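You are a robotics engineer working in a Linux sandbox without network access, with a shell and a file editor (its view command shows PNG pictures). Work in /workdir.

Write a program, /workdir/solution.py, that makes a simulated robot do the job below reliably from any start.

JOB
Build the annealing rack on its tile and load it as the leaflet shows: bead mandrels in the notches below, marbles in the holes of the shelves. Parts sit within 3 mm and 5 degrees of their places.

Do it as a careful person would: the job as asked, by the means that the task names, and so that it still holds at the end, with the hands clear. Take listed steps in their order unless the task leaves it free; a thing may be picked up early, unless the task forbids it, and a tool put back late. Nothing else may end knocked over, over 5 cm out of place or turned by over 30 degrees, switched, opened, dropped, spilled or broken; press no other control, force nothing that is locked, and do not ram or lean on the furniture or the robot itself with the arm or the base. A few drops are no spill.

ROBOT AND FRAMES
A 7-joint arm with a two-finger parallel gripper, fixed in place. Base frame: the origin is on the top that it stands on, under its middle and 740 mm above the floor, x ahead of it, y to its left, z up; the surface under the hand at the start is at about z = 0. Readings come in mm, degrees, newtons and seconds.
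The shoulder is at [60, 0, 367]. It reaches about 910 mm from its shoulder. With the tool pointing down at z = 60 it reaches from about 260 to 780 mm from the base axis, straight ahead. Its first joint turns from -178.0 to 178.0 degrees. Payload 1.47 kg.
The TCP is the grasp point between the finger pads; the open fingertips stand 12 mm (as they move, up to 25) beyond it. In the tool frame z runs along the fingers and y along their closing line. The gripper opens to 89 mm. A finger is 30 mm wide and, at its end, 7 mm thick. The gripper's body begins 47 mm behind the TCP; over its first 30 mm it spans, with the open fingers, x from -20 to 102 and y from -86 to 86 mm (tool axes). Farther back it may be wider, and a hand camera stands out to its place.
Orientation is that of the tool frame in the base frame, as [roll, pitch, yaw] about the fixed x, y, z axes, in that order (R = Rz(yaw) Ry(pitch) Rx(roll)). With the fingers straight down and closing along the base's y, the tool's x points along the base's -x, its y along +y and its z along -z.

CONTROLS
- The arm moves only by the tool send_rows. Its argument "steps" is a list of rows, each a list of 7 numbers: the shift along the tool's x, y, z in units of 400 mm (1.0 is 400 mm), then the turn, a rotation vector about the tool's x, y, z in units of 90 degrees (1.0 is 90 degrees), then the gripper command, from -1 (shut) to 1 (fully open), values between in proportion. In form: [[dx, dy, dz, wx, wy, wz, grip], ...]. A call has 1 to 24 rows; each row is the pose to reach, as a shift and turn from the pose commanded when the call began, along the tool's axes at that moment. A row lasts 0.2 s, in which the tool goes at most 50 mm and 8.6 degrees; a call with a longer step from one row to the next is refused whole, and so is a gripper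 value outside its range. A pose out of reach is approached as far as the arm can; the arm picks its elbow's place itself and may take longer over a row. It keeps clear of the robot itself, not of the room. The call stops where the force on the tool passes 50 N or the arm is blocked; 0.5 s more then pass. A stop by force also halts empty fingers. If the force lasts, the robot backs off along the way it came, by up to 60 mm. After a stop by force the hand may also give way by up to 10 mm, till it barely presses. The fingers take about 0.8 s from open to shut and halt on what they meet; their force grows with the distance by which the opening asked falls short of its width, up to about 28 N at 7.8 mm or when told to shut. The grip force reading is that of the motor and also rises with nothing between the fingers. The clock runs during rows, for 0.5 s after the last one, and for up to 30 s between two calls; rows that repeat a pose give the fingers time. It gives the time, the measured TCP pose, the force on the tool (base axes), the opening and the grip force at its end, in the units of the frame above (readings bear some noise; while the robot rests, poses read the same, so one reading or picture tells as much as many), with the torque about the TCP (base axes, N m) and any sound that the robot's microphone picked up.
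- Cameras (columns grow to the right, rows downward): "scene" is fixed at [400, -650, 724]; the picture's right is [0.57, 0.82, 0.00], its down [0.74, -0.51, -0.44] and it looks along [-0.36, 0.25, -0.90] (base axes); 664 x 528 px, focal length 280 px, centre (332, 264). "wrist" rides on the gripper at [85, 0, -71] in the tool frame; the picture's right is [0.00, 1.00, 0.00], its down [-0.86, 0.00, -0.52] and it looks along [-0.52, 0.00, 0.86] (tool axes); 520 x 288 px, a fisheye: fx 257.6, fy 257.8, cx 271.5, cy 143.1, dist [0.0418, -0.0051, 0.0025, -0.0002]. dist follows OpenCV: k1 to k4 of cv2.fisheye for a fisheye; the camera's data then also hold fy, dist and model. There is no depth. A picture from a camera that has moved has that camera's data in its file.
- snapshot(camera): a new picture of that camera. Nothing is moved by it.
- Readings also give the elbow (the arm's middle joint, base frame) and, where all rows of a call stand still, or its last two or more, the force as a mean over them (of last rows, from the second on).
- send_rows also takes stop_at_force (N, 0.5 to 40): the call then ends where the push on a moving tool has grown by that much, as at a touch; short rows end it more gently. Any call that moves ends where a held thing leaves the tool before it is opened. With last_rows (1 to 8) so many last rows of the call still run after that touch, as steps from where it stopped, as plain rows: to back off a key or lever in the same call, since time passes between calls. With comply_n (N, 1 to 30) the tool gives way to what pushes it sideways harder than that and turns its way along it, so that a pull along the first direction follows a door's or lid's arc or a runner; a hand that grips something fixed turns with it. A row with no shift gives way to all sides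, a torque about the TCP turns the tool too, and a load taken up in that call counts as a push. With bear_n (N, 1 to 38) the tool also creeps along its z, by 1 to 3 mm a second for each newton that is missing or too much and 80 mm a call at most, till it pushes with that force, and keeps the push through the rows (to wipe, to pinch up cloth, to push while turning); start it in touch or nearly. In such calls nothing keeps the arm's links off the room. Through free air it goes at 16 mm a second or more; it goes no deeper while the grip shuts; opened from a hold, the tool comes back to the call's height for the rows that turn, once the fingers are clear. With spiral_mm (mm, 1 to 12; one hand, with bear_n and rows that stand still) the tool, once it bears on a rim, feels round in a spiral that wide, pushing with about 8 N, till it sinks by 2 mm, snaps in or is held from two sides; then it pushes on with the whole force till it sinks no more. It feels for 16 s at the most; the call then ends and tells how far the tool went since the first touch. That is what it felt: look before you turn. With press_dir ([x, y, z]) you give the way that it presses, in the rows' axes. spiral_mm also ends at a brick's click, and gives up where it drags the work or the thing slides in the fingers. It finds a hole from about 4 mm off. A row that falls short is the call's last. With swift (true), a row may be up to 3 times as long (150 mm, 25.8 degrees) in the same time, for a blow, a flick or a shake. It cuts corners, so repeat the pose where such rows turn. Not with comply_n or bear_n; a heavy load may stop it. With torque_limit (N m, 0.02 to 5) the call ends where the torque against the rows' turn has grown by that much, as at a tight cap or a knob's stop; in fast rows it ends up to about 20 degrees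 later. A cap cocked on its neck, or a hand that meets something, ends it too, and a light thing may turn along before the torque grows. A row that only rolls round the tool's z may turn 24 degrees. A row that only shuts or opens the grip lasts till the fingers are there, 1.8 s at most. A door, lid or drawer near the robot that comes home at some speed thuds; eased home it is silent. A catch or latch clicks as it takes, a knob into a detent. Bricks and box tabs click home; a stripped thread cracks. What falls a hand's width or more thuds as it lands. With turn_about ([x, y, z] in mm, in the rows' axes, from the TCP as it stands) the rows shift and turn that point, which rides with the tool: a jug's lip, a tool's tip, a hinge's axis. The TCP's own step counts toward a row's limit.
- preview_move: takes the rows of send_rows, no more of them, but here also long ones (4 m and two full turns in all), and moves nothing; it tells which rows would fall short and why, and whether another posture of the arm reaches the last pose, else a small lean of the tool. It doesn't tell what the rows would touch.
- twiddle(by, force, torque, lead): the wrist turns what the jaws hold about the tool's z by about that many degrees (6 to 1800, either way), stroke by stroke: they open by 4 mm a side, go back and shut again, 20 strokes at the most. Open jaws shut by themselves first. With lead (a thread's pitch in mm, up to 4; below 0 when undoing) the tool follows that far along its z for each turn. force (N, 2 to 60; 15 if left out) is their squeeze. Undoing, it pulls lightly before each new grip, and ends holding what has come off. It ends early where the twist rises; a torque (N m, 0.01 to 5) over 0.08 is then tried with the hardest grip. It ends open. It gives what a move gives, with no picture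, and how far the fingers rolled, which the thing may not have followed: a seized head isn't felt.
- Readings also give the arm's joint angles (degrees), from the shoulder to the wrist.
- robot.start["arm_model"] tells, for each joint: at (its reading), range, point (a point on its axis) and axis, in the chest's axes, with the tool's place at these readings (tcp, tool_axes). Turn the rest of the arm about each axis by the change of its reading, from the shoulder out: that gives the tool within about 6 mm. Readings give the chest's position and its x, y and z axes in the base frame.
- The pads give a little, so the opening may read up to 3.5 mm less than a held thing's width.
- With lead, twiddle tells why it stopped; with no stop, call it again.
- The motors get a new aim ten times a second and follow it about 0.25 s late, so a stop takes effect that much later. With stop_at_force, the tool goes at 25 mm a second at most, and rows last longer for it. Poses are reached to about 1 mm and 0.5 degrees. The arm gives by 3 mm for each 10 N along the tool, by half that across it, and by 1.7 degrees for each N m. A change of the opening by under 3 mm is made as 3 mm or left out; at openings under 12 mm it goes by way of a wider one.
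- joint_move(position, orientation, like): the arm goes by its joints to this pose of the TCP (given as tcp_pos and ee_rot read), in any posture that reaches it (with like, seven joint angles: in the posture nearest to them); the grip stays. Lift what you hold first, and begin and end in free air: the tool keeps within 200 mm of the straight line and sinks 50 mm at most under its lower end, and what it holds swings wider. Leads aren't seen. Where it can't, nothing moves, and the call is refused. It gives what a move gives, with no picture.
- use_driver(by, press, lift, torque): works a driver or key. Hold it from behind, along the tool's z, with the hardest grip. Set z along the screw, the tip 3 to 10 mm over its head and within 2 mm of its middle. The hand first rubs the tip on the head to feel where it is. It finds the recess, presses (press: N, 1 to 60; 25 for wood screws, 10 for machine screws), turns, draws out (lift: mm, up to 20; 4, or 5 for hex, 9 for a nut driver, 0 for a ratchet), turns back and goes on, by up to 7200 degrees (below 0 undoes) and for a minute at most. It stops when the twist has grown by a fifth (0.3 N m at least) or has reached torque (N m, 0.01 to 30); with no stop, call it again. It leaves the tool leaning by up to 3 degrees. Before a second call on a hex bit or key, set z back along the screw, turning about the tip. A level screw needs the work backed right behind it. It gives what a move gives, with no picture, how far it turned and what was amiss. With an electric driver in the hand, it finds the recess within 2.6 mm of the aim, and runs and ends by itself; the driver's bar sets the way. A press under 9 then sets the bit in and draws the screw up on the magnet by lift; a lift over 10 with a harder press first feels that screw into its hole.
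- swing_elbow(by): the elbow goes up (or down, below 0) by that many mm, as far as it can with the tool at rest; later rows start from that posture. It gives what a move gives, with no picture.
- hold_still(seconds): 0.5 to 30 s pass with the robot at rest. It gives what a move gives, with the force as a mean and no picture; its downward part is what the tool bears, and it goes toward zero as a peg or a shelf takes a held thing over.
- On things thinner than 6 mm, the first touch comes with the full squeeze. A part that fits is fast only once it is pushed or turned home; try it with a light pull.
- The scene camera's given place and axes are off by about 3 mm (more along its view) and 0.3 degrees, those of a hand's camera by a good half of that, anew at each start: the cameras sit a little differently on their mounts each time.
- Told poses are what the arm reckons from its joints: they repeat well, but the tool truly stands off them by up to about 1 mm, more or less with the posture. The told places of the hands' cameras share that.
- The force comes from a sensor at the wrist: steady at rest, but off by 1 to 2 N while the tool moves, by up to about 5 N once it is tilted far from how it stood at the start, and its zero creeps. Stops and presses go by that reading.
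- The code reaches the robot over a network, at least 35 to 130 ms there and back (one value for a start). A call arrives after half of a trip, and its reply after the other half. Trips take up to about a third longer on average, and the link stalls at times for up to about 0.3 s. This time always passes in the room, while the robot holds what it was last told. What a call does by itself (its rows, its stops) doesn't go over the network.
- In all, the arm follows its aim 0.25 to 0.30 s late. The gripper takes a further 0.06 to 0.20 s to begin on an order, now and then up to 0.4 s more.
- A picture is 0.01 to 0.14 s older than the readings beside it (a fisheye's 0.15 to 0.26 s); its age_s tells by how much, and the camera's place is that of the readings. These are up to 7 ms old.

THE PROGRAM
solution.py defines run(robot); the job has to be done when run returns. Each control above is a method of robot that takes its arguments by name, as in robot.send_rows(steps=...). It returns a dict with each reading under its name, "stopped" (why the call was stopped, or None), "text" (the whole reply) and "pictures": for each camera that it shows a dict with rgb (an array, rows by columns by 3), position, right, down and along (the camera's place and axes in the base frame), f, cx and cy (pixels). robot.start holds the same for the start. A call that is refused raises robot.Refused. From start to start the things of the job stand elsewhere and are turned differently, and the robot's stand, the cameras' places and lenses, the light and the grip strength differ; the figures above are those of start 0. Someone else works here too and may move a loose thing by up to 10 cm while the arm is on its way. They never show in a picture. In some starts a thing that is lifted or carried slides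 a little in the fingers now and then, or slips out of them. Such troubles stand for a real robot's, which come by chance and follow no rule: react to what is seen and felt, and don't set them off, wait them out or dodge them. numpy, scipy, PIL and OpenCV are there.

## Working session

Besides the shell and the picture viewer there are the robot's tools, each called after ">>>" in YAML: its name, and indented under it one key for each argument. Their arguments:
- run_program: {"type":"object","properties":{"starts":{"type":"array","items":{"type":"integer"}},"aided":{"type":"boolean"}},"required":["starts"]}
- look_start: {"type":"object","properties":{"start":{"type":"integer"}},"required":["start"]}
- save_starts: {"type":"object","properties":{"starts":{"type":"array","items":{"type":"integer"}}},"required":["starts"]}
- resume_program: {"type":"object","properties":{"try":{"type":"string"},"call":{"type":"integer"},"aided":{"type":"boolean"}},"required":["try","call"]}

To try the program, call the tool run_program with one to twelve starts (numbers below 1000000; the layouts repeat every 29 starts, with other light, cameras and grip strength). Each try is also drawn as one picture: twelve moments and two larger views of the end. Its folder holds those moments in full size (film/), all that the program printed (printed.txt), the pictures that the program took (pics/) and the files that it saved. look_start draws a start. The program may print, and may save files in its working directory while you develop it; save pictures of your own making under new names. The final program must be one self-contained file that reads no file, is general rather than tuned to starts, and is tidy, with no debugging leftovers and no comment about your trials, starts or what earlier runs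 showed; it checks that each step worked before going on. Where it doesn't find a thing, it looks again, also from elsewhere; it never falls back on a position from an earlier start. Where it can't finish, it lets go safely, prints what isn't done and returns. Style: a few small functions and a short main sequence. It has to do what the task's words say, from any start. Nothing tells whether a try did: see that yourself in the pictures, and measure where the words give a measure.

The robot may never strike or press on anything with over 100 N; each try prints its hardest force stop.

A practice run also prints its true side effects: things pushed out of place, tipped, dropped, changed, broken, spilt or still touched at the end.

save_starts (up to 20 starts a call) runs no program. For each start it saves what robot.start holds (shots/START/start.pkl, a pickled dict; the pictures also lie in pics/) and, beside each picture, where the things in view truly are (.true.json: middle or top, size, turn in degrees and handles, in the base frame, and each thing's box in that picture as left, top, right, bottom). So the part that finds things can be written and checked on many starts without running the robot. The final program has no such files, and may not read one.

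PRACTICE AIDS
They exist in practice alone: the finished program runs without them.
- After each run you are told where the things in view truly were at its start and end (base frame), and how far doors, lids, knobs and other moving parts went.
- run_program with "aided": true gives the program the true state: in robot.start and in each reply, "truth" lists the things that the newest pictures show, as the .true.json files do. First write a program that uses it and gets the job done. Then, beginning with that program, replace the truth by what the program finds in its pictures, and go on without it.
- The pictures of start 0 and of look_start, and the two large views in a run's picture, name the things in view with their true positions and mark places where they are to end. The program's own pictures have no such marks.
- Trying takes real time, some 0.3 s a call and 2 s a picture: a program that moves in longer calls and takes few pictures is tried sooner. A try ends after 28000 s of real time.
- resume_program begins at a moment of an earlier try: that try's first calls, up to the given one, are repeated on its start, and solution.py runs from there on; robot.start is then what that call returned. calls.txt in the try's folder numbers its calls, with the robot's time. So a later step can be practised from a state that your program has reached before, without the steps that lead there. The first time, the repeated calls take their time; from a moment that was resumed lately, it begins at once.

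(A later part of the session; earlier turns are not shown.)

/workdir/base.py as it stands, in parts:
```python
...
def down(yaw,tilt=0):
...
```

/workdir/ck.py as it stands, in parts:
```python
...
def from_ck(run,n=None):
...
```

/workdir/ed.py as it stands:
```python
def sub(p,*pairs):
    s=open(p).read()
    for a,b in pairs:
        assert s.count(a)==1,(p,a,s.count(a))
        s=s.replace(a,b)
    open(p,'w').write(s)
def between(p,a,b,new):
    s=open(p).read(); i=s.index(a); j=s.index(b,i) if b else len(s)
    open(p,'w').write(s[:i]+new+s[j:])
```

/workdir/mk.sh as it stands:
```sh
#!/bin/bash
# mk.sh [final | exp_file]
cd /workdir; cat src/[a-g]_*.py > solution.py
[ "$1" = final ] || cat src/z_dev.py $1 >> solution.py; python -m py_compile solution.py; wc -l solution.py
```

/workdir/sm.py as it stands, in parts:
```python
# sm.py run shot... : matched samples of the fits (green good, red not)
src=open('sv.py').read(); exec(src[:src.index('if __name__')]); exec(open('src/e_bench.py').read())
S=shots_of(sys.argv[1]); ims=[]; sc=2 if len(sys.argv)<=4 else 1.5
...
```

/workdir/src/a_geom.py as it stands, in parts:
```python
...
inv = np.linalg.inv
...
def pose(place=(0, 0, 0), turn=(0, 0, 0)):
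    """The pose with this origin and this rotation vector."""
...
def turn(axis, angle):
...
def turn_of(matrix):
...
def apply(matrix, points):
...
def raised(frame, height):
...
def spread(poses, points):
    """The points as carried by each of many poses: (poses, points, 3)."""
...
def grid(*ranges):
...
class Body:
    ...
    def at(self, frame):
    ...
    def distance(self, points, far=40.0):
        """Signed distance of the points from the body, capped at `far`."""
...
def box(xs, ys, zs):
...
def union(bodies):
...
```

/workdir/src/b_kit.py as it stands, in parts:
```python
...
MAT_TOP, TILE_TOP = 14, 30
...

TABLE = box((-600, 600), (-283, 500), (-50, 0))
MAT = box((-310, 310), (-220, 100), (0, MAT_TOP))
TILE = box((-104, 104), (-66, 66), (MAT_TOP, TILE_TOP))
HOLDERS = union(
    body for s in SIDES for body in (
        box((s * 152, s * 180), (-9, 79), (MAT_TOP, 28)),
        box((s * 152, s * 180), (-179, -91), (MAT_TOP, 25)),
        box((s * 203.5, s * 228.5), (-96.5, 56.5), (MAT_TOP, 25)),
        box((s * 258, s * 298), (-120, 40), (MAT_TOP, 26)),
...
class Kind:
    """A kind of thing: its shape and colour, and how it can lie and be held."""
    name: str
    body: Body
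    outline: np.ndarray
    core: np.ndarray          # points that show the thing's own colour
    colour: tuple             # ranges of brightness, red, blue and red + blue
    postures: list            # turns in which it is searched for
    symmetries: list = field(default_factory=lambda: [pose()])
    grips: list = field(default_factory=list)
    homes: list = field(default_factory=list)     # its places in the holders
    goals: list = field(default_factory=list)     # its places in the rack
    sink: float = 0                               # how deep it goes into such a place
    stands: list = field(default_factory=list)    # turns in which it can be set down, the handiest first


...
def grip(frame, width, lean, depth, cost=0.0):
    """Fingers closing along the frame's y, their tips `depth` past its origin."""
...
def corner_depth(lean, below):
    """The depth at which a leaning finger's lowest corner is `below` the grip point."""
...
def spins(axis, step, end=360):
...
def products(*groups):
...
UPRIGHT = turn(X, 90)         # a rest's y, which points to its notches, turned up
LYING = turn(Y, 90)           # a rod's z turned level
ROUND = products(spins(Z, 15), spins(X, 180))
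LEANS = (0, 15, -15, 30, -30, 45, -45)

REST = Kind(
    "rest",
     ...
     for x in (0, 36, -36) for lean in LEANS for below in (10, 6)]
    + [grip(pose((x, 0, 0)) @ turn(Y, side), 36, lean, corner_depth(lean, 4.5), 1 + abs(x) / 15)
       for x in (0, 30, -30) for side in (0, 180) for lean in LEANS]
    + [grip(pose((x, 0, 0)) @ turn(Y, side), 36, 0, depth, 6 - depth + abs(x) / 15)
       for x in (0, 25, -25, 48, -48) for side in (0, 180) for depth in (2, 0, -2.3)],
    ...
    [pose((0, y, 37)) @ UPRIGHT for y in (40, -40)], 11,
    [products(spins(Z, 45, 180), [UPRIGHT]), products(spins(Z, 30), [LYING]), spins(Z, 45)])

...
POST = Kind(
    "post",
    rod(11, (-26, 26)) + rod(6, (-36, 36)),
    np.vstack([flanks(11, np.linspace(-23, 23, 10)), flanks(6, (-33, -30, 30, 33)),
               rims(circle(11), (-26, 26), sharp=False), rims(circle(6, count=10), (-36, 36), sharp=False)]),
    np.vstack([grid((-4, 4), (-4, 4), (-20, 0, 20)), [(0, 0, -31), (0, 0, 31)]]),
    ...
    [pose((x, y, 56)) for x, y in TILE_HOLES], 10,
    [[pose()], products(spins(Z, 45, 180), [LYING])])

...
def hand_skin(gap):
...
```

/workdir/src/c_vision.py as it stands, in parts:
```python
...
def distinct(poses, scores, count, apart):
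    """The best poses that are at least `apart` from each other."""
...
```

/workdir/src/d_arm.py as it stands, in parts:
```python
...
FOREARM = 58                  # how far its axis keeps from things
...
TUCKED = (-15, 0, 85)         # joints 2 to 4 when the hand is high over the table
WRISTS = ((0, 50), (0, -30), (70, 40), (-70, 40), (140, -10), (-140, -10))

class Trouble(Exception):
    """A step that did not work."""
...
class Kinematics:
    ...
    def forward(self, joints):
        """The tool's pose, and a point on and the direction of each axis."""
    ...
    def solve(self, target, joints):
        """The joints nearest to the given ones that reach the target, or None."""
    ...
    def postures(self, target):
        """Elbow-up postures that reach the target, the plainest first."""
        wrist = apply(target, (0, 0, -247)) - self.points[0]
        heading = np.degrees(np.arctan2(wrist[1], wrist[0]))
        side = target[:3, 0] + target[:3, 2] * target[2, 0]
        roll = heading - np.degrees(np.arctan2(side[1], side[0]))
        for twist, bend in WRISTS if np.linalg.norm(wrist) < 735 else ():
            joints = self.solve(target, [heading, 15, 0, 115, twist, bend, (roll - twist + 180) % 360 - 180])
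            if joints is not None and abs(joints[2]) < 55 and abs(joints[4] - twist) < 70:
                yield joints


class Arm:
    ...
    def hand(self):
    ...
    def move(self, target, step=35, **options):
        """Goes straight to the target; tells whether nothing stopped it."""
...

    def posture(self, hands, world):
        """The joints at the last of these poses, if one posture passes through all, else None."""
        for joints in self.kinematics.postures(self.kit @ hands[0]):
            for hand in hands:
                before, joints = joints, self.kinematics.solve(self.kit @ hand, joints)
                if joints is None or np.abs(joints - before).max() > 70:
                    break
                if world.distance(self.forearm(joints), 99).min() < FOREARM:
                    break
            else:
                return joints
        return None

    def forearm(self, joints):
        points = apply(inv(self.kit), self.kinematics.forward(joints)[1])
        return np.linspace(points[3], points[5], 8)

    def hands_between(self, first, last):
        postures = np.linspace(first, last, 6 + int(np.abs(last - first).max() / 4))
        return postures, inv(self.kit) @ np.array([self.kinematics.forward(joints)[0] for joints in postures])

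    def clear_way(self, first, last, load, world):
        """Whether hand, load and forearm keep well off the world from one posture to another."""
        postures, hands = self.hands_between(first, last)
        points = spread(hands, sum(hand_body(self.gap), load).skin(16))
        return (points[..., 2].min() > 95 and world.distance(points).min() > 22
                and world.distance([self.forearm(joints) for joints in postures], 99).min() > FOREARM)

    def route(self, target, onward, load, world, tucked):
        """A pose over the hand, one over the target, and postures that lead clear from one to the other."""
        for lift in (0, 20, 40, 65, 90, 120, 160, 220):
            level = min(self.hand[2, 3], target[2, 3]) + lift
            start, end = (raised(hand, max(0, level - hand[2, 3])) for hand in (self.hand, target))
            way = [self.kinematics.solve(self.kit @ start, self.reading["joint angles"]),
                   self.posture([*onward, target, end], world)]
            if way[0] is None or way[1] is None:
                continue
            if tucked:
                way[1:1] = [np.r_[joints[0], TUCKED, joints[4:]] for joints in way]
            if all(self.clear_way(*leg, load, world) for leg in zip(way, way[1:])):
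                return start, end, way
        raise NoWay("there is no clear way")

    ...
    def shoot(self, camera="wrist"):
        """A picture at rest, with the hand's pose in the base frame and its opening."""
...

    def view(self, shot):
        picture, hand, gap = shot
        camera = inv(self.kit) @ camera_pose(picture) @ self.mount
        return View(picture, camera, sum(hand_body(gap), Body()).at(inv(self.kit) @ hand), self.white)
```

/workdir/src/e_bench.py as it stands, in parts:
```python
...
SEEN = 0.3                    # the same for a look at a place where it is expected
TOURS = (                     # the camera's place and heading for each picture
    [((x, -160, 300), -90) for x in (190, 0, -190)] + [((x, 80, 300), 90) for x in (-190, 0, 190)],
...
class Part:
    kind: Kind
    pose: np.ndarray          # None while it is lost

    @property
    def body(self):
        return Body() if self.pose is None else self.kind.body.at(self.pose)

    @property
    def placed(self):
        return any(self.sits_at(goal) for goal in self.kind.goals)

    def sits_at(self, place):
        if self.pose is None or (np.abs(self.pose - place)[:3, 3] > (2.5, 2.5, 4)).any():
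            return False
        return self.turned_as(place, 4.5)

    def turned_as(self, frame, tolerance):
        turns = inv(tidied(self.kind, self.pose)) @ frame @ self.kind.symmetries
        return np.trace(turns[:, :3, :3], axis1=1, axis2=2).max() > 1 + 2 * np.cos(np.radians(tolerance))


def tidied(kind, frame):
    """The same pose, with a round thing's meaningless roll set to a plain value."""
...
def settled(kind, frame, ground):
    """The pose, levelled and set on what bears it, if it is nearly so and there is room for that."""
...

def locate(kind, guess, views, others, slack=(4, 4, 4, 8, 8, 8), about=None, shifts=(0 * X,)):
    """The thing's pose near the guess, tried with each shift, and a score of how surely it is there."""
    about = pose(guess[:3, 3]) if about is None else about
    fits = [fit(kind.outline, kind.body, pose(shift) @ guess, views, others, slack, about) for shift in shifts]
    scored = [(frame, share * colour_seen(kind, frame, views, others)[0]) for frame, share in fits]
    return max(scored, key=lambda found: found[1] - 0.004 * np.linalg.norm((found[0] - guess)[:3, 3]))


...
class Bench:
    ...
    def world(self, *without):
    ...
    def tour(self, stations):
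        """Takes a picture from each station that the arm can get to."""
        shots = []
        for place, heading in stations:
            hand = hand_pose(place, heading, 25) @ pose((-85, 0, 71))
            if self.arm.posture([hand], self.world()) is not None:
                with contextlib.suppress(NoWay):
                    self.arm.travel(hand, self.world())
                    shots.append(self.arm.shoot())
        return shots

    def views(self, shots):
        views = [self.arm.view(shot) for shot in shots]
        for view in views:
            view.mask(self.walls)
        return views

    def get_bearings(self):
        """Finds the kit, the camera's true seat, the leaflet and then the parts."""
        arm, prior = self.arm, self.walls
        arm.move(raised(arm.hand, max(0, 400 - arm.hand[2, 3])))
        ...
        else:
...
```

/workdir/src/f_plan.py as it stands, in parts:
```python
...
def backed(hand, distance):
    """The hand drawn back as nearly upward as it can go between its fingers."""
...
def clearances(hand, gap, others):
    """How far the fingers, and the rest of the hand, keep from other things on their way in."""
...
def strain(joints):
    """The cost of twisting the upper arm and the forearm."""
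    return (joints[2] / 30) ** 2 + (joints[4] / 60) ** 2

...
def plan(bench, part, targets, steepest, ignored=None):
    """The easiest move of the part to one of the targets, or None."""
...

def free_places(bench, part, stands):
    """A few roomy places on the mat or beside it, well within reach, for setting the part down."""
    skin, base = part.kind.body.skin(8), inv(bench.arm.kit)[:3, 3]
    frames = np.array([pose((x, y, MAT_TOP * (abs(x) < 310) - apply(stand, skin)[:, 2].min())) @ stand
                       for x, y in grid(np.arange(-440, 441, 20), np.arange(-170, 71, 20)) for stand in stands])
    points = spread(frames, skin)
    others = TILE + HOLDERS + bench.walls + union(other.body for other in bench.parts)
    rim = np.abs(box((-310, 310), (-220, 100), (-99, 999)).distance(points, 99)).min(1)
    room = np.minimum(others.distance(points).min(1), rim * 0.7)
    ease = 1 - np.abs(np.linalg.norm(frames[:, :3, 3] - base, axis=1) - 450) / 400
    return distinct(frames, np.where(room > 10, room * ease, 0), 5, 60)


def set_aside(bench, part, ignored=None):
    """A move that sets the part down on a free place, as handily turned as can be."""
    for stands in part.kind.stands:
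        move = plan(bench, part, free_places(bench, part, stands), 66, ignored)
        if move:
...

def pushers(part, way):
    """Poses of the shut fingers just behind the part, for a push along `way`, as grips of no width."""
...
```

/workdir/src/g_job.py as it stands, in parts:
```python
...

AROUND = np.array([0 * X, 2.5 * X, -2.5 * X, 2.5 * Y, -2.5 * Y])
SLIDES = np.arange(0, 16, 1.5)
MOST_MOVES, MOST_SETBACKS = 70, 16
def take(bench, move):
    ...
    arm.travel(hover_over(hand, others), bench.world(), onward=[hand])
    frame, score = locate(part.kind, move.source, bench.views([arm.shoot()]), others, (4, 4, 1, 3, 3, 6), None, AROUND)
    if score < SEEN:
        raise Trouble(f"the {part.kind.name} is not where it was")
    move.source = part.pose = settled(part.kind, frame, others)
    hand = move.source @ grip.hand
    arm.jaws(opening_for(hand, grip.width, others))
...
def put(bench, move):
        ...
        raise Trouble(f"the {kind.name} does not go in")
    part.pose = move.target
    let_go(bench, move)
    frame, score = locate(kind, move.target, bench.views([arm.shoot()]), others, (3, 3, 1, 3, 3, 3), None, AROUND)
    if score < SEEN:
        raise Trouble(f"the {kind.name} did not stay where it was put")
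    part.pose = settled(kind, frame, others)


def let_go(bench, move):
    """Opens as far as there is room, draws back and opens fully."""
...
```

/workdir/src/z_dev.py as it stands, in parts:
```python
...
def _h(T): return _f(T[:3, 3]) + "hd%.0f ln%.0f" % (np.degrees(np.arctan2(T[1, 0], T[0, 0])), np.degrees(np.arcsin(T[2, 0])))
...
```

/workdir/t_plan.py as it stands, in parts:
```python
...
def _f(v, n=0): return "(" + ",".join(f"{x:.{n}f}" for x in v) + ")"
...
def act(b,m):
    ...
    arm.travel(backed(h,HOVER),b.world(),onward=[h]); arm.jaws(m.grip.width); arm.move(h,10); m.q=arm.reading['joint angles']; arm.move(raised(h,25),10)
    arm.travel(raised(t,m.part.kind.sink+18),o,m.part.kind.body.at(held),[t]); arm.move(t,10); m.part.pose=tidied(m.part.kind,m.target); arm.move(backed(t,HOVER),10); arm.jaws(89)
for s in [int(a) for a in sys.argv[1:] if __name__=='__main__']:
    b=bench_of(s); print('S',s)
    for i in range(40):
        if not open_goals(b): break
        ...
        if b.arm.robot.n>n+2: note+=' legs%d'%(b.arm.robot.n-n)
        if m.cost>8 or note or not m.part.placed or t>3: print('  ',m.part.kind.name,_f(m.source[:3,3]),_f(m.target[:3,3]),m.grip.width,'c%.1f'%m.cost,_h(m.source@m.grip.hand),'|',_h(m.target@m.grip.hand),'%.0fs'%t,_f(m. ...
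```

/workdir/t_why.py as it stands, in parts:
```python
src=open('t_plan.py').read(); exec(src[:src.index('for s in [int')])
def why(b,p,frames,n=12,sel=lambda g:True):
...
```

View /workdir/v/a.png

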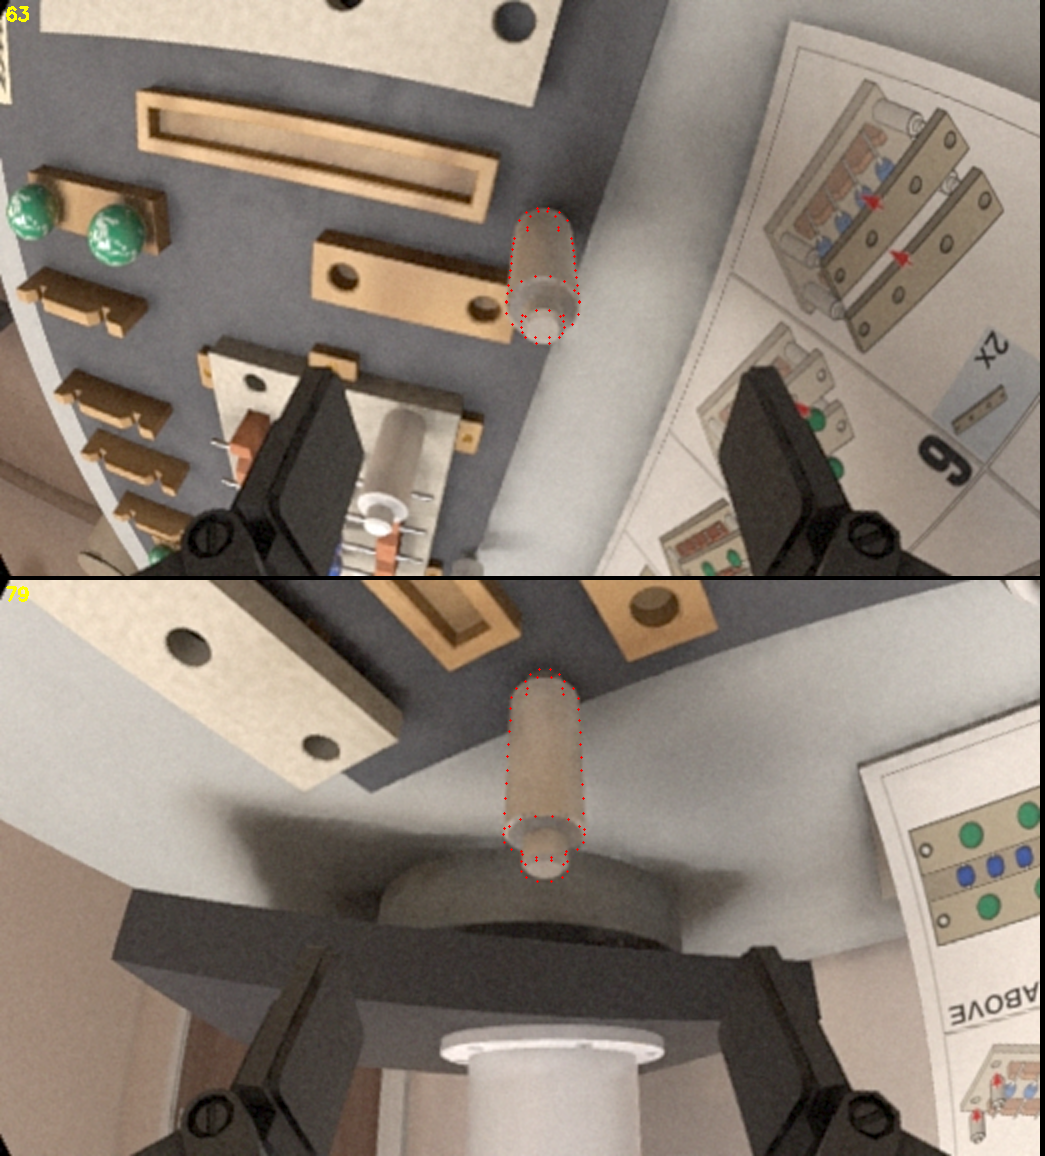

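```bash
cd /workdir && export OMP_NUM_THREADS=1 OPENBLAS_NUM_THREADS=1 && cp a.txt v/plan_before.txt && cat > e1.py <<'E'
from ed import *
sub('src/b_kit.py',
 ('TABLE = box((-600, 600), (-283, 500), (-50, 0))\n','TABLE = box((-600, 600), (-283, 517), (-50, 0))\nWALL = box((-2000, 2000), (500, 600), (0, 2000))\n'))
between('src/d_arm.py','    def posture(self, hands, world):','    def forearm(self, joints):','''    def follow(self, joints, hands, world):
        """The joints after straight moves through these poses, or None if the arm would swing or touch."""
        for first, last in zip(hands, hands[1:]):
            change = inv(first) @ last
            for share in np.linspace(0, 1, 1 + int(np.ceil(np.linalg.norm(change[:3, 3]) / 45)))[1:]:
                before = joints
                joints = self.kinematics.solve(self.kit @ first @ pose(change[:3, 3] * share, turn_of(change) * share), joints)
                if joints is None or np.abs(joints - before).max() > 25 or not self.has_room(joints, world):
                    return None
        return joints

    def posture(self, hands, world):
        """The joints at the last of these poses, if one posture leads through all, else None."""
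        for joints in self.kinematics.postures(self.kit @ hands[0]):
            if self.has_room(joints, world) and (joints := self.follow(joints, hands, world)) is not None:
                return joints
        return None

    def has_room(self, joints, world):
        """Whether the forearm keeps off the world and the wall."""
        points = apply(inv(self.kit), self.kinematics.forward(joints)[1])
        return (world + WALL).distance(np.linspace(points[3], points[5], 8), 99).min() > FOREARM

''')
between('src/d_arm.py','    def forearm(self, joints):','    def hands_between','')
sub('src/d_arm.py',
 ('''        return (points[..., 2].min() > 95 and world.distance(points).min() > 22
                and world.distance([self.forearm(joints) for joints in postures], 99).min() > FOREARM)''',
  '''        return (points[..., 2].min() > 95 and (world + WALL).distance(points).min() > 22
                and all(self.has_room(joints, world) for joints in postures))'''),
 ('''            way = [self.kinematics.solve(self.kit @ start, self.reading["joint angles"]),''',
  '''            way = [self.follow(np.array(self.reading["joint angles"]), [self.hand, start], world),'''),
 ('abs(joints[2]) < 55','abs(joints[2]) < 45'))
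sub('src/e_bench.py',
 ('if self.arm.posture([hand], self.world()) is not None:','if self.arm.posture([hand, raised(hand, max(0, 250 - hand[2, 3]))], self.world()) is not None:'),
 ('''    pose: np.ndarray          # None while it is lost
''','''    pose: np.ndarray          # None while it is lost
    staged: bool = False      # whether the robot has set it down before
'''),
 ('''    def views(self, shots):
        views = [self.arm.view(shot) for shot in shots]
''','''    def views(self, shots, shade=0.0):
        views = [self.arm.view(shot, shade) for shot in shots]
'''),
 ('''    def get_bearings(self):''','''    def look_at(self, part, guess, slack):
        """The part's pose near the guess, from one picture in the shade of the hand, or None."""
        others = self.world(part)
        frame, score = locate(part.kind, guess, self.views([self.arm.shoot()], 0.35), others, slack, AROUND)
        return settled(part.kind, frame, others) if score > SEEN else None

    def get_bearings(self):'''),
 ('''def locate(kind, guess, views, others, slack=(4, 4, 4, 8, 8, 8), about=None, shifts=(0 * X,)):''','''def locate(kind, guess, views, others, slack=(4, 4, 4, 8, 8, 8), shifts=(0 * X,)):'''),
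 ('''    about = pose(guess[:3, 3]) if about is None else about
''','''    about = pose(guess[:3, 3])
'''),
 ('''TOURS = (   ''','''AROUND = np.array([0 * X, 2.5 * X, -2.5 * X, 2.5 * Y, -2.5 * Y])
TOURS = (   '''))
sub('src/d_arm.py',
 ('''    def view(self, shot):''','''    def view(self, shot, shade=0.0):'''),
 ('''.at(inv(self.kit) @ hand), self.white)''','''.at(inv(self.kit) @ hand), self.white - shade * X)'''))
sub('src/g_job.py',
 ('''AROUND = np.array([0 * X, 2.5 * X, -2.5 * X, 2.5 * Y, -2.5 * Y])
''',''),
 ('''    frame, score = locate(part.kind, move.source, bench.views([arm.shoot()]), others, (4, 4, 1, 3, 3, 6), None, AROUND)
    if score < SEEN:
        raise Trouble(f"the {part.kind.name} is not where it was")
    move.source = part.pose = settled(part.kind, frame, others)
''','''    frame = bench.look_at(part, move.source, (4, 4, 1, 3, 3, 6))
    if frame is None:
        raise Trouble(f"the {part.kind.name} is not where it was")
    move.source = part.pose = frame
'''),
 ('''    part.pose = move.target
    let_go(bench, move)
    frame, score = locate(kind, move.target, bench.views([arm.shoot()]), others, (3, 3, 1, 3, 3, 3), None, AROUND)
    if score < SEEN:
        raise Trouble(f"the {kind.name} did not stay where it was put")
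    part.pose = settled(kind, frame, others)
''','''    part.pose, part.staged = move.target, True
    let_go(bench, move)
    frame = bench.look_at(part, move.target, (3, 3, 1, 3, 3, 3))
    if frame is None:
        raise Trouble(f"the {kind.name} did not stay where it was put")
    part.pose = frame
'''))
between('src/f_plan.py','    for stands in part.kind.stands:','def pushers','''    moves = []
    for stands in part.kind.stands:
        if move := plan(bench, part, free_places(bench, part, stands), 66, ignored):
            if move.cost < 20 or part.staged:
                return move
            moves.append(move)
    return min(moves, key=lambda move: move.cost, default=None)


''')
sub('src/f_plan.py',('''    """The cost of twisting the upper arm and the forearm."""
    return (joints[2] / 30) ** 2 + (joints[4] / 60) ** 2''','''    """The cost of twisting the upper arm and the forearm, and of folding the elbow."""
    return (joints[2] / 25) ** 2 + (joints[4] / 60) ** 2 + (max(joints[3] - 150, 0) / 10) ** 2'''))
sub('t_plan.py',("m.part.pose=tidied(m.part.kind,m.target); arm.move(backed","m.part.pose=tidied(m.part.kind,m.target); m.part.staged=True; arm.move(backed"),
 ("_f(m.q) if hasattr(m,'q') and abs(m.q[4])>90 else ''","_f(m.q) if hasattr(m,'q') and (abs(m.q[4])>70 or abs(m.q[2])>25 or m.q[3]>160) else ''"))
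E
python e1.py && ./mk.sh && (python t_plan.py $(seq 0 14) > a.txt 2>&1 & python t_plan.py $(seq 15 28) > b.txt 2>&1; wait); cat a.txt b.txt | cut -c1-170
```

```text
1569 solution.py
Still running in the background as job /tmp/bash_jobs.1000/51b8a507fd7e (pid 6283).
```

```bash
cd /workdir && sleep 120; cat a.txt b.txt | cut -c1-170; ps aux | grep t_plan | head -3
```

```text
S 0
   post (205,125,11) (-440,-90,10) 72 c12.7 hd-93 ln0 ro0 | hd-106 ln0 ro0 8s   legs3
   post (-440,-90,10) (-220,-170,50) 22 c17.1 hd0 ln45 ro0 | hd-75 ln-45 ro0 1s  
   post (-33,137,11) (-380,-170,36) 22 c19.3 hd99 ln35 ro-0 | hd-90 ln-55 ro0 2s  
   post (25,137,17) (-380,-170,10) 22 c5.1 hd-88 ln1 ro0 | hd-90 ln15 ro-0 4s  
   post (-380,-170,10) (-440,-30,36) 22 c17.0 hd-90 ln-45 ro0 | hd-15 ln45 ro0 3s  
S 1
   post (29,142,11) (440,-170,36) 22 c18.5 hd95 ln35 ro-0 | hd-90 ln-55 ro0 1s  
S 2
   rest (-216,-20,35) (0,40,37) 12 c0.7 hd-90 ln-0 ro0 | hd180 ln-0 ro0 1s   legs3
   post (-141,149,11) (440,-170,36) 22 c18.9 hd93 ln35 ro0 | hd-90 ln-55 ro0 2s  
S 3
   rest (-217,-20,35) (0,40,37) 12 c0.7 hd-90 ln0 ro-0 | hd180 ln-0 ro0 0s   legs3
   post (167,-23,28) (440,-90,36) 22 c18.0 hd0 ln28 ro-0 | hd-75 ln-55 ro0 40s  
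   rest (120,12,30) (440,-170,6) 36 c23.5 hd89 ln0 ro-34 | hd0 ln0 ro0 15s (28,20,-2,152,-94,32,-106) 
   rest (440,-170,6) (380,-30,70) 36 c18.0 hd0 ln45 ro0 | hd0 ln-45 ro0 8s (43,38,1,127,74,47,-159)  legs3
   rest (380,-30,70) (440,-10,70) 36 c14.4 hd0 ln-45 ro0 | hd0 ln-45 ro0 8s  
   rest (440,-10,70) (380,-30,70) 36 c14.4 hd0 ln-45 ro0 | hd0 ln-45 ro0 9s  
   rest (380,-30,70) (440,-10,70) 36 c14.4 hd0 ln-45 ro0 | hd0 ln-45 ro0 9s  
   rest (440,-10,70) (380,-30,70) 36 c14.4 hd0 ln-45 ro0 | hd0 ln-45 ro0 9s  
   rest (380,-30,70) (440,-10,70) 36 c14.4 hd0 ln-45 ro0 | hd0 ln-45 ro0 8s  
   rest (440,-10,70) (380,-30,70) 36 c14.4 hd0 ln-45 ro0 | hd0 ln-45 ro0 9s  
   rest (380,-30,70) (440,-10,70) 36 c14.4 hd0 ln-45 ro0 | hd0 ln-45 ro0 8s  
   rest (440,-10,70) (380,-30,70) 36 c14.4 hd0 ln-45 ro0 | hd0 ln-45 ro0 9s  
   rest (380,-30,70) (440,-10,70) 36 c14.4 hd0 ln-45 ro0 | hd0 ln-45 ro0 8s  
   rest (440,-10,70) (380,-30,70) 36 c14.4 hd0 ln-45 ro0 | hd0 ln-45 ro0 9s  
   rest (380,-30,70) (440,-10,70) 36 c14.4 hd0 ln-45 ro0 | hd0 ln-45 ro0 8s  
   rest (440,-10,70) (380,-30,70) 36 c14.4 hd0 ln-45 ro0 | hd0 ln-45 ro0 10s  
   rest (380,-30,70) (440,-10,70) 36 c14.4 hd0 ln-45 ro0 | hd0 ln-45 ro0 9s  
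   rest (440,-10,70) (380,-30,70) 36 c14.4 hd0 ln-45 ro0 | hd0 ln-45 ro0 9s  
   rest (380,-30,70) (440,-10,70) 36 c14.4 hd0 ln-45 ro0 | hd0 ln-45 ro0 9s  
   rest (440,-10,70) (380,-30,70) 36 c14.4 hd0 ln-45 ro0 | hd0 ln-45 ro0 9s  
   rest (380,-30,70) (440,-10,70) 36 c14.4 hd0 ln-45 ro0 | hd0 ln-45 ro0 9s  
   rest (440,-10,70) (380,-30,70) 36 c14.4 hd0 ln-45 ro0 | hd0 ln-45 ro0 9s  
   rest (380,-30,70) (440,-10,70) 36 c14.4 hd0 ln-45 ro0 | hd0 ln-45 ro0 8s  
   rest (440,-10,70) (380,-30,70) 36 c14.4 hd0 ln-45 ro0 | hd0 ln-45 ro0 9s  
   rest (380,-30,70) (440,-10,70) 36 c14.4 hd0 ln-45 ro0 | hd0 ln-45 ro0 9s  
   rest (440,-10,70) (380,-30,70) 36 c14.4 hd0 ln-45 ro0 | hd0 ln-45 ro0 9s  
   rest (380,-30,70) (440,-10,70) 36 c14.4 hd0 ln-45 ro0 | hd0 ln-45 ro0 9s  
   rest (440,-10,70) (380,-30,70) 36 c14.4 hd0 ln-45 ro0 | hd0 ln-45 ro0 9s  
   rest (380,-30,70) (440,-10,70) 36 c14.4 hd0 ln-45 ro0 | hd0 ln-45 ro0 9s  
   rest (440,-10,70) (380,-30,70) 36 c14.4 hd0 ln-45 ro0 | hd0 ln-45 ro0 9s  
   rest (380,-30,70) (440,-10,70) 36 c14.4 hd0 ln-45 ro0 | hd0 ln-45 ro0 9s  
   rest (440,-10,70) (380,-30,70) 36 c14.4 hd0 ln-45 ro0 | hd0 ln-45 ro0 9s  
   rest (380,-30,70) (440,-10,70) 36 c14.4 hd0 ln-45 ro0 | hd0 ln-45 ro0 9s  
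   rest (440,-10,70) (380,-30,70) 36 c14.4 hd0 ln-45 ro0 | hd0 ln-45 ro0 9s  
   rest (380,-30,70) (440,-10,70) 36 c14.4 hd0 ln-45 ro0 | hd0 ln-45 ro0 8s  
   rest (440,-10,70) (380,-30,70) 36 c14.4 hd0 ln-45 ro0 | hd0 ln-45 ro0 8s  
   rest (380,-30,70) (440,-10,70) 36 c14.4 hd0 ln-45 ro0 | hd0 ln-45 ro0 8s  
   rest (440,-10,70) (380,-30,70) 36 c14.4 hd0 ln-45 ro0 | hd0 ln-45 ro0 9s  
   rest (380,-30,70) (440,-10,70) 36 c14.4 hd0 ln-45 ro0 | hd0 ln-45 ro0 9s  
   rest (440,-10,70) (380,-30,70) 36 c14.4 hd0 ln-45 ro0 | hd0 ln-45 ro0 9s  
S 4
S 5
   rest (-217,-20,35) (0,40,37) 12 c0.7 hd-90 ln0 ro-0 | hd180 ln-0 ro0 0s   legs4
   rest (128,-247,6) (400,-170,6) 36 c26.6 hd-176 ln-0 ro-0 | hd90 ln0 ro0 13s   legs3
   rest (400,-170,6) (340,-170,70) 36 c19.7 hd90 ln45 ro0 | hd0 ln-45 ro0 9s (21,57,29,96,-22,81,-164)  legs3
   rest (340,-170,70) (440,-50,18) 12 c24.0 hd90 ln-45 ro0 | hd135 ln45 ro0 5s (46,10,-14,163,163,39,6)  legs3
   post (39,150,11) (440,-170,36) 22 c18.6 hd87 ln35 ro-0 | hd-90 ln-55 ro0 1s  
   post (-65,147,11) (380,-170,10) 22 c7.1 hd-91 ln0 ro0 | hd-90 ln0 ro0 4s  
   post (380,-170,10) (440,-110,36) 22 c17.0 hd-90 ln-45 ro0 | hd180 ln45 ro0 2s  
S 6
   post (-96,137,11) (380,-170,10) 22 c6.4 hd-105 ln-0 ro-0 | hd-90 ln0 ro0 6s  
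   post (380,-170,10) (380,-70,36) 22 c17.1 hd-90 ln-45 ro0 | hd-15 ln45 ro0 2s  
   post (254,147,11) (440,-170,36) 22 c18.8 hd90 ln35 ro0 | hd-90 ln-55 ro0 1s  
   shelf (-278,-40,32) (0,-40,88) 50 c17.1 hd-86 ln14 ro17 | hd-176 ln14 ro17 1s  
S 7
S 8
   post (201,-219,25) (380,-90,36) 22 c14.5 hd-90 ln-45 ro0 | hd0 ln45 ro0 2s  
S 9
   post (161,136,21) (380,-170,10) 22 c6.7 hd-89 ln-24 ro0 | hd-90 ln0 ro0 3s  
   post (380,-170,10) (440,-110,36) 22 c17.0 hd-90 ln-45 ro0 | hd165 ln45 ro0 2s  
S 10
   rest (-216,-19,35) (0,40,37) 12 c0.8 hd-90 ln-0 ro0 | hd180 ln-0 ro0 0s   legs3
S 11
   post (100,137,11) (380,-150,10) 22 c9.2 hd-88 ln0 ro0 | hd-90 ln-0 ro0 5s  
   post (380,-150,10) (380,-50,36) 22 c17.6 hd-90 ln-35 ro0 | hd150 ln55 ro0 2s  
   shelf (-278,-40,32) (0,-40,88) 50 c11.8 hd-86 ln15 ro13 | hd-176 ln15 ro14 0s  
S 12
   post (242,149,11) (440,-170,36) 22 c18.7 hd86 ln35 ro-0 | hd-90 ln-55 ro0 1s  
   post (-226,-146,25) (440,-170,10) 72 c9.1 hd-179 ln15 ro-0 | hd-90 ln0 ro0 6s  
   post (440,-170,10) (440,-110,36) 22 c17.1 hd180 ln45 ro-0 | hd-90 ln-45 ro0 1s  
S 13
   mandrel (-70,-130,34) (54,0,46) 20 c10.6 hd-179 ln5 ro30 | hd-90 ln-0 ro0 0s  
   post (252,146,11) (380,-170,10) 22 c15.7 hd-93 ln-15 ro0 | hd-90 ln-15 ro0 7s (15,31,-12,150,165,-12,157)  legs4
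   post (380,-170,10) (440,-110,36) 22 c17.0 hd-90 ln-45 ro0 | hd180 ln45 ro0 2s  
   post (88,145,11) (440,-170,10) 22 c9.0 hd94 ln15 ro-0 | hd180 ln15 ro-0 5s  
   post (440,-170,10) (440,-110,36) 22 c17.1 hd180 ln45 ro-0 | hd-90 ln-45 ro0 1s  
S 14
   post (186,135,11) (380,-30,36) 22 c18.7 hd74 ln35 ro0 | hd-105 ln-55 ro0 2s  
   post (-129,180,11) (440,-150,10) 72 c7.1 hd-86 ln0 ro-0 | hd-90 ln0 ro0 5s  
   post (440,-150,10) (160,-50,50) 22 c17.2 hd180 ln45 ro-0 | hd-135 ln-45 ro0 1s  
   shelf (-278,-40,32) (0,-40,88) 50 c11.8 hd-86 ln15 ro13 | hd-176 ln15 ro14 0s  
S 15
   rest (-216,-19,35) (0,40,37) 12 c0.7 hd-90 ln-0 ro0 | hd180 ln-0 ro0 0s   legs3
   mandrel (-70,-180,33) (54,0,46) 20 c10.6 hd-180 ln-0 ro-30 | hd-90 ln-0 ro0 0s  
   post (-100,141,11) (380,-150,10) 22 c8.9 hd-84 ln0 ro0 | hd-90 ln-0 ro0 6s  
   post (380,-150,10) (440,-50,36) 22 c17.6 hd-90 ln-35 ro0 | hd165 ln55 ro0 2s  
S 16
   rest (-216,-20,35) (0,40,37) 12 c0.7 hd-90 ln-0 ro0 | hd180 ln-0 ro0 0s   legs4
  !! no post can be taken
S 17
S 18
   post (-118,41,36) (380,-170,36) 22 c8.1 hd-180 ln26 ro0 | hd-90 ln-35 ro0 1s (-49,36,-28,136,-26,-16,48) 
   post (27,137,11) (220,-170,50) 22 c19.2 hd92 ln35 ro0 | hd-105 ln-55 ro0 2s  
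S 19
   post (62,134,21) (91,-40,56) 22 c18.3 hd111 ln30 ro-13 | hd180 ln-30 ro0 1s (3,41,8,157,73,-41,53)  legs3
S 20
   rest (-216,-20,35) (0,40,37) 12 c2.2 hd-90 ln15 ro-0 | hd180 ln15 ro-0 0s   legs3
   mandrel (70,-130,33) (54,0,46) 20 c8.5 hd176 ln-14 ro15 | hd-90 ln-15 ro0 0s  
   post (206,143,11) (440,-170,36) 22 c17.3 hd92 ln35 ro0 | hd-90 ln-55 ro0 1s  
   post (-89,138,11) (380,-170,10) 22 c8.8 hd-91 ln0 ro0 | hd-90 ln-0 ro0 6s  
   post (380,-170,10) (380,-70,36) 22 c17.1 hd-90 ln-45 ro0 | hd-15 ln45 ro0 2s  
   shelf (-278,-40,32) (0,-40,88) 50 c17.1 hd-86 ln14 ro17 | hd-176 ln14 ro17 1s  
S 21
   post (-48,143,11) (380,-150,10) 22 c4.8 hd-81 ln-0 ro0 | hd-90 ln0 ro0 5s  
   post (380,-150,10) (380,-50,36) 22 c17.7 hd-90 ln-35 ro0 | hd135 ln55 ro0 3s  
S 22
   post (264,96,50) (91,40,56) 22 c3.8 hd-135 ln-15 ro0 | hd180 ln-15 ro0 3s (3,2,0,169,2,25,1) 
   post (-166,145,11) (440,-170,36) 22 c17.2 hd91 ln35 ro0 | hd-90 ln-55 ro0 1s  
S 23
   post (-18,146,11) (440,-170,36) 22 c18.0 hd87 ln35 ro0 | hd-90 ln-55 ro0 1s  
S 24
   post (-140,151,11) (-220,-170,50) 22 c19.1 hd94 ln35 ro0 | hd-75 ln-55 ro0 1s  
S 25
   post (-225,143,11) (380,-150,10) 22 c7.4 hd-138 ln-0 ro15 | hd-90 ln0 ro0 4s  
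   post (380,-150,10) (440,-110,36) 22 c17.7 hd-90 ln-35 ro0 | hd165 ln55 ro0 2s  
   post (76,143,11) (380,-150,10) 22 c7.5 hd-90 ln0 ro0 | hd-90 ln0 ro0 5s  
   post (380,-150,10) (440,-110,36) 22 c17.7 hd-90 ln-35 ro0 | hd165 ln55 ro0 2s  
S 26
   rest (-216,-19,35) (0,40,37) 12 c0.7 hd-90 ln-0 ro0 | hd180 ln-0 ro0 0s   legs3
S 27
   post (-1,147,11) (440,-170,36) 22 c18.2 hd94 ln35 ro-0 | hd-90 ln-55 ro0 1s  
S 28
   mandrel (70,-180,33) (54,0,46) 20 c11.5 hd-180 ln-0 ro-30 | hd-90 ln-0 ro0 0s (-46,32,2,129,98,20,-49) 
agent     6322  0.0  0.0   4320  2660 ?        S    23:47   0:00 grep t_plan
```

```bash
cd /workdir && export OMP_NUM_THREADS=1 OPENBLAS_NUM_THREADS=1 && grep -A3 -E "^MOVE post \(25" runs/017_start13/log.txt | cut -c1-170; grep -E "^MOVE rest|^MOVE post .*,11\)" -A3 runs/017_start5/log.txt | grep -E "MOVE|travel" | cut -c1-170; cat > e1.py <<'E'
from ed import *
sub('src/b_kit.py',
 ('''    stands: list = field(default_factory=list)    # turns in which it can be set down, the handiest first''',
  '''    stands: list = field(default_factory=list)    # turns for setting it down (x away from the robot), handiest first'''),
 ('''@ turn(Y, side), 36, lean,''','''@ turn(Z, side), 36, lean,'''),
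 ('''@ turn(Y, side), 36, 0, depth''','''@ turn(Z, side), 36, 0, depth'''),
 ('''    [products(spins(Z, 45, 180), [UPRIGHT]), products(spins(Z, 30), [LYING]), spins(Z, 45)])''',
  '''    [products(spins(Z, 30, 180), [UPRIGHT]), products(FAN, [turn(Z, -90) @ LYING]), products(FAN, spins(Z, 180))])'''),
 ('''    [[pose()], products(spins(Z, 45, 180), [LYING])])''','''    [[pose()], products(FAN[:3], [LYING])])'''),
 ('''LEANS = (0, 15, -15, 30, -30, 45, -45)
''','''LEANS = (0, 15, -15, 30, -30, 45, -45)
FAN = [turn(Z, angle) for angle in LEANS]
'''))
between('src/f_plan.py','def free_places','def set_aside','''def free_places(bench, part, stands):
    """Poses at a few roomy places on the mat or beside it, well within reach, for setting the part down."""
    skin, base = part.kind.body.skin(8), inv(bench.arm.kit)[:3, 3]
    floors = [apply(stand, skin)[:, 2].min() for stand in stands]
    frames = np.array([
        pose((x, y, MAT_TOP * (abs(x) < 310) - floor), Z * np.degrees(np.arctan2(y - base[1], x - base[0]))) @ stand
        for x, y in grid(np.arange(-440, 441, 20), np.arange(-170, 71, 20)) for stand, floor in zip(stands, floors)])
    points = spread(frames, skin)
    others = TILE + HOLDERS + bench.walls + union(other.body for other in bench.parts)
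    rim = np.abs(box((-310, 310), (-220, 100), (-99, 999)).distance(points, 99)).min(1)
    room = np.minimum(others.distance(points).min(1), rim * 0.7)
    ease = 1 - np.abs(np.linalg.norm(frames[:, :3, 3] - base, axis=1) - 450) / 400
    places = distinct(frames, np.where(room > 10, room * ease, 0), 5, 60)
    return [frame for frame in frames[room > 10] if any((frame[:2, 3] == place[:2, 3]).all() for place in places)]


''')
E
python e1.py && ./mk.sh && sed -i 's/for i in range(40):/for i in range(24):/' t_plan.py && (timeout 500 python t_plan.py 3 11 > a.txt 2>&1 & timeout 500 python t_plan.py 5 13 0 > b.txt 2>&1; wait); cat a.txt b.txt | cut -c1-170
```

```text
MOVE post (252,147,11) -> (440,-170,36) w 22 cost 18.1 (252.6,126.5,31.3)hd91 ln35 (440.0,-190.3,56.2)hd-90 ln-55 cpu 55
    t368 move (92.0,40.6,151.3)hd180 ln1 err (0.1,0.2,0.6) (0.0,0.1,-0.0) F (-0.1,0.6,0.3) gap 88.9  
    t374 move (252.6,126.5,86.3)hd91 ln35 err (-0.6,-0.2,-0.0) (-0.1,-0.0,0.2) F (0.0,0.6,0.6) gap 88.9  
    t374 travel (252.6,126.5,86.3)hd91 ln35 via z86 [31, 3, -28, 168, -33, 41, 169]
MOVE rest (-217,-20,35) -> (0,40,37) w 12 cost 0.7 (-216.9,-19.9,59.3)hd-90 ln0 (-0.0,40.0,61.3)hd180 ln-0 cpu 49
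    t69 travel (-216.9,-19.9,114.3)hd-90 ln0 via z114 [-26, 50, 1, 79, -1, 51, -70]
MOVE rest (128,-247,6) -> (400,-110,6) w 36 cost 21.0 (79.9,-250.0,32.9)hd-176 ln-0 (400.0,-62.0,32.9)hd90 ln0 cpu 68
    t129 travel (79.9,-250.0,87.9)hd-176 ln-0 via z88 [10, 36, 0, 110, 0, 34, 51]
MOVE rest (400,-110,6) -> (220,-150,84) w 36 cost 18.7 (399.6,-133.7,29.5)hd90 ln45 (196.5,-150.0,107.5)hd180 ln-45 cpu 81
    t186 travel (399.6,-133.7,84.5)hd90 ln45 via z84 [16, 41, 31, 114, -18, 77, -165]
MOVE rest (221,-150,84) -> (0,-40,37) w 12 cost 17.0 (220.5,-178.8,131.2)hd-91 ln-60 (-47.2,-40.0,65.4)hd0 ln30 cpu 82
    t223 travel (220.5,-178.8,186.2)hd-91 ln-60 via z186 [30, 49, -2, 79, -14, 110, -14]
MOVE post (39,149,11) -> (440,-170,36) w 22 cost 18.8 (37.5,129.3,31.3)hd86 ln35 (440.0,-190.3,56.2)hd-90 ln-55 cpu 89
    t492 travel (37.5,129.3,86.3)hd86 ln35 via z86 [-14, 23, -6, 135, -39, 48, 152]
MOVE post (379,-171,11) -> (440,-110,36) w 22 cost 16.3 (379.3,-196.0,30.5)hd-90 ln-45 (459.5,-110.0,61.5)hd180 ln45 cpu 99
    t619 travel (379.3,-196.0,85.5)hd-90 ln-45 via z85 [42, 45, 1, 98, -2, 82, 0]
1573 solution.py
S 3
   rest (-217,-20,35) (0,40,37) 12 c0.7 hd-90 ln0 ro-0 | hd180 ln-0 ro0 0s   legs3
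   post (167,-23,28) (380,-170,36) 22 c18.0 hd0 ln28 ro-0 | hd-85 ln-55 ro0 45s  
   rest (120,12,30) (440,-70,6) 36 c22.3 hd-91 ln-0 ro34 | hd-74 ln0 ro0 17s (28,20,-2,152,-93,32,74) 
   rest (440,-70,6) (140,-50,84) 36 c18.0 hd-74 ln-30 ro0 | hd-16 ln60 ro-0 7s  
   rest (140,-50,84) (0,-40,37) 12 c16.3 hd74 ln60 ro-0 | hd180 ln-30 ro-0 0s  
   post (380,-170,36) (-91,40,56) 22 c0.1 hd-90 ln0 ro0 | hd180 ln0 ro0 4s  
   post (-205,80,50) (91,40,56) 22 c1.6 hd-165 ln-0 ro-0 | hd180 ln0 ro0 5s  
   post (53,95,50) (-91,-40,56) 22 c1.6 hd-165 ln-15 ro-0 | hd180 ln-15 ro0 4s  
   post (211,84,50) (91,-40,56) 22 c6.2 hd-120 ln-30 ro0 | hd180 ln-30 ro0 4s  
S 11
   post (100,137,11) (440,-170,10) 22 c9.2 hd-88 ln0 ro0 | hd-96 ln0 ro0 7s  
   post (440,-170,10) (380,-30,36) 22 c17.0 hd-96 ln-45 ro0 | hd161 ln45 ro0 3s  
   shelf (-278,-40,32) (0,-40,88) 50 c11.8 hd-86 ln15 ro13 | hd-176 ln15 ro14 1s  
S 5
   rest (-217,-20,35) (0,40,37) 12 c0.7 hd-90 ln0 ro-0 | hd180 ln-0 ro0 0s   legs4
   rest (128,-247,6) (400,-170,6) 36 c16.3 hd-176 ln-0 ro-0 | hd-96 ln0 ro0 15s  
   rest (400,-170,6) (360,-90,70) 36 c16.5 hd-96 ln-45 ro0 | hd166 ln45 ro0 7s  
   rest (360,-90,70) (0,-40,37) 12 c16.1 hd-104 ln-60 ro0 | hd0 ln30 ro0 0s  
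   post (39,150,11) (440,-170,36) 22 c18.6 hd87 ln35 ro-0 | hd-90 ln-55 ro0 1s  
   post (-65,147,11) (400,-170,10) 22 c7.1 hd-91 ln0 ro0 | hd-96 ln0 ro0 6s  
   post (400,-170,10) (440,-90,36) 22 c17.0 hd-96 ln-45 ro0 | hd165 ln45 ro0 2s  
S 13
   mandrel (-70,-130,34) (54,0,46) 20 c10.6 hd-179 ln5 ro30 | hd-90 ln-0 ro0 0s  
   post (252,146,11) (400,-170,10) 22 c15.7 hd-93 ln-15 ro0 | hd-96 ln-15 ro0 10s (15,31,-12,150,165,-12,157)  legs4
   post (400,-170,10) (440,-90,36) 22 c17.0 hd-96 ln-45 ro0 | hd165 ln45 ro0 2s  
   post (88,145,11) (400,-170,10) 22 c9.5 hd-86 ln0 ro0 | hd-111 ln0 ro0 8s  
   post (400,-170,10) (440,-90,36) 22 c17.7 hd-111 ln-35 ro0 | hd165 ln55 ro0 3s  
S 0
   post (205,125,11) (-440,-90,10) 72 c12.8 hd-93 ln0 ro0 | hd-43 ln0 ro0 8s   legs3
   post (-440,-90,10) (-440,-170,36) 22 c17.6 hd-117 ln-35 ro0 | hd-85 ln55 ro0 2s   legs3
   post (-440,-170,36) (91,40,56) 22 c0.1 hd-105 ln0 ro0 | hd0 ln0 ro0 0s   legs3
   post (-33,137,11) (-380,-170,36) 22 c19.8 hd99 ln35 ro-0 | hd-78 ln-55 ro0 3s  
   post (25,137,17) (-380,-170,10) 22 c5.0 hd-88 ln1 ro0 | hd-93 ln15 ro0 4s  
   post (-380,-170,10) (-440,-30,36) 22 c17.0 hd-93 ln-45 ro0 | hd-14 ln45 ro0 3s  
```

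```bash
cd /workdir && export OMP_NUM_THREADS=1 OPENBLAS_NUM_THREADS=1 && python - <<'E'
from ed import *
sub('src/d_arm.py',("WRISTS = ((0, 50), (0, -30), (70, 40), (-70, 40), (140, -10), (-140, -10))","WRISTS = ((0, 50), (0, -30), (70, 40), (-70, 40))"))
E
cat > t1.py <<'E'
exec(open('ck.py').read())
b=from_ck('016_start16'); arm=b.arm
p=[p for p in b.parts if p.kind is POST and not p.placed][0]; o=b.world(p)
print(_f(p.pose[:3,3],1),_f(p.pose[:3,2],2), 'leaflet corner',_f(apply(b.walls.solids[0][0],(211,-153,75)),1))
def worst(h,gap,k):
    pts=hand_skin(gap)[k]
    P=spread(np.array([backed(h,d) for d in (0,12,30)]),pts); D=o.distance(P,30); i=np.unravel_index(D.argmin(),D.shape); return '%.1f at %s tool %s'%(D[i],_f(P[i]),_f(pts[i[1]]))
ax=p.pose[:3,2]*np.sign(p.pose[1,2]); yaw=np.degrees(np.arctan2(ax[1],ax[0]))
for shift in (0,22):
  out=[]
  for w,zs in ((22,(-30,-26,-20,-14,-6)),(12,(-32,-36))):
   for z in zs:
    for lean in (-55,-45,-35,-25,25,35,45,55,65):
     for roll in (-30,-22,-15,-8,0,8,15,22,30):
      for hd in (0,180):
       for below in ((9,6,3.5) if w==22 else (6,3)):
        F=pose(p.pose[:3,3]+ax*(z-shift),Z*(yaw+hd))@turn(X,roll)
        h=grip(F,w,lean,corner_depth(lean,below)).hand
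        c=clearances(h,w+6,o)
        if c[0]>-1 and c[1]>0: out.append((min(c[0]*2,c[1]),w,z,lean,roll,hd,below,c,h))
  print('shift',shift,len(out)); k=0
  for r in sorted(out,key=lambda r:-r[0]):
    h=r[-1]; q=arm.posture([backed(h,d) for d in (0,60,130)],o)
    if q is not None:
        print('  ',r[1:7],_h(h),worst(h,r[1]+6,0),'|',worst(h,r[1]+6,1),_f(q)); k+=1
        if k>7: break
E
python t1.py
```

```text
(224.4,159.8,11.0) (0.12,-0.99,-0.00) leaflet corner (182.7,153.3,-1.0)
shift 0 3
   (12, -32, 25, -30, 0, 3) hd110 ln21 ro30 0.4 at (218,112,0) tool (-15,-16,25) | 0.4 at (253,101,96) tool (0,61,-41) (-61,8,-1,143,-15,66,115)
   (12, -32, -25, 30, 180, 3) hd-70 ln-21 ro-30 0.4 at (218,112,0) tool (15,16,25) | 0.4 at (253,101,96) tool (0,-61,-41) (-61,8,-1,143,-14,66,-65)
   (12, -32, 45, -15, 0, 3) hd111 ln43 ro15 -0.7 at (209,96,13) tool (-15,-22,9) | 1.0 at (262,98,79) tool (17,46,-29) (-41,3,-2,151,-27,69,144)
shift 22 0
```

```bash
cd /workdir && export OMP_NUM_THREADS=1 OPENBLAS_NUM_THREADS=1 && sed -i 's/^for shift in (0,22):/backed=lambda h,d: h@pose(-Z*d)\nfor shift in (0,):/; s/for lean in (-55,-45,-35,-25,25,35,45,55,65)/for lean in (35,45,50,55,60,65)/; s/for hd in (0,180)/for hd in (0,)/; s/if k>7/if k>16/' t1.py && python t1.py
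```

```text
(224.4,159.8,11.0) (0.12,-0.99,-0.00) leaflet corner (182.7,153.3,-1.0)
shift 0 3
   (12, -32, 50, 8, 0, 3) hd87 ln49 ro-8 0.4 at (257,99,55) tool (15,19,14) | 0.0 at (258,102,55) tool (17,20,-15) (30,23,-42,145,-8,63,167)
   (12, -32, 45, -15, 0, 3) hd111 ln43 ro15 -0.7 at (209,96,13) tool (-15,-22,9) | 1.0 at (262,98,79) tool (17,46,-29) (-31,18,0,138,-18,69,149)
   (12, -36, 45, 15, 0, 3) hd82 ln43 ro-15 -0.8 at (245,99,13) tool (-15,12,25) | 0.3 at (276,100,55) tool (17,31,-23) (61,27,-66,152,0,58,167)
```

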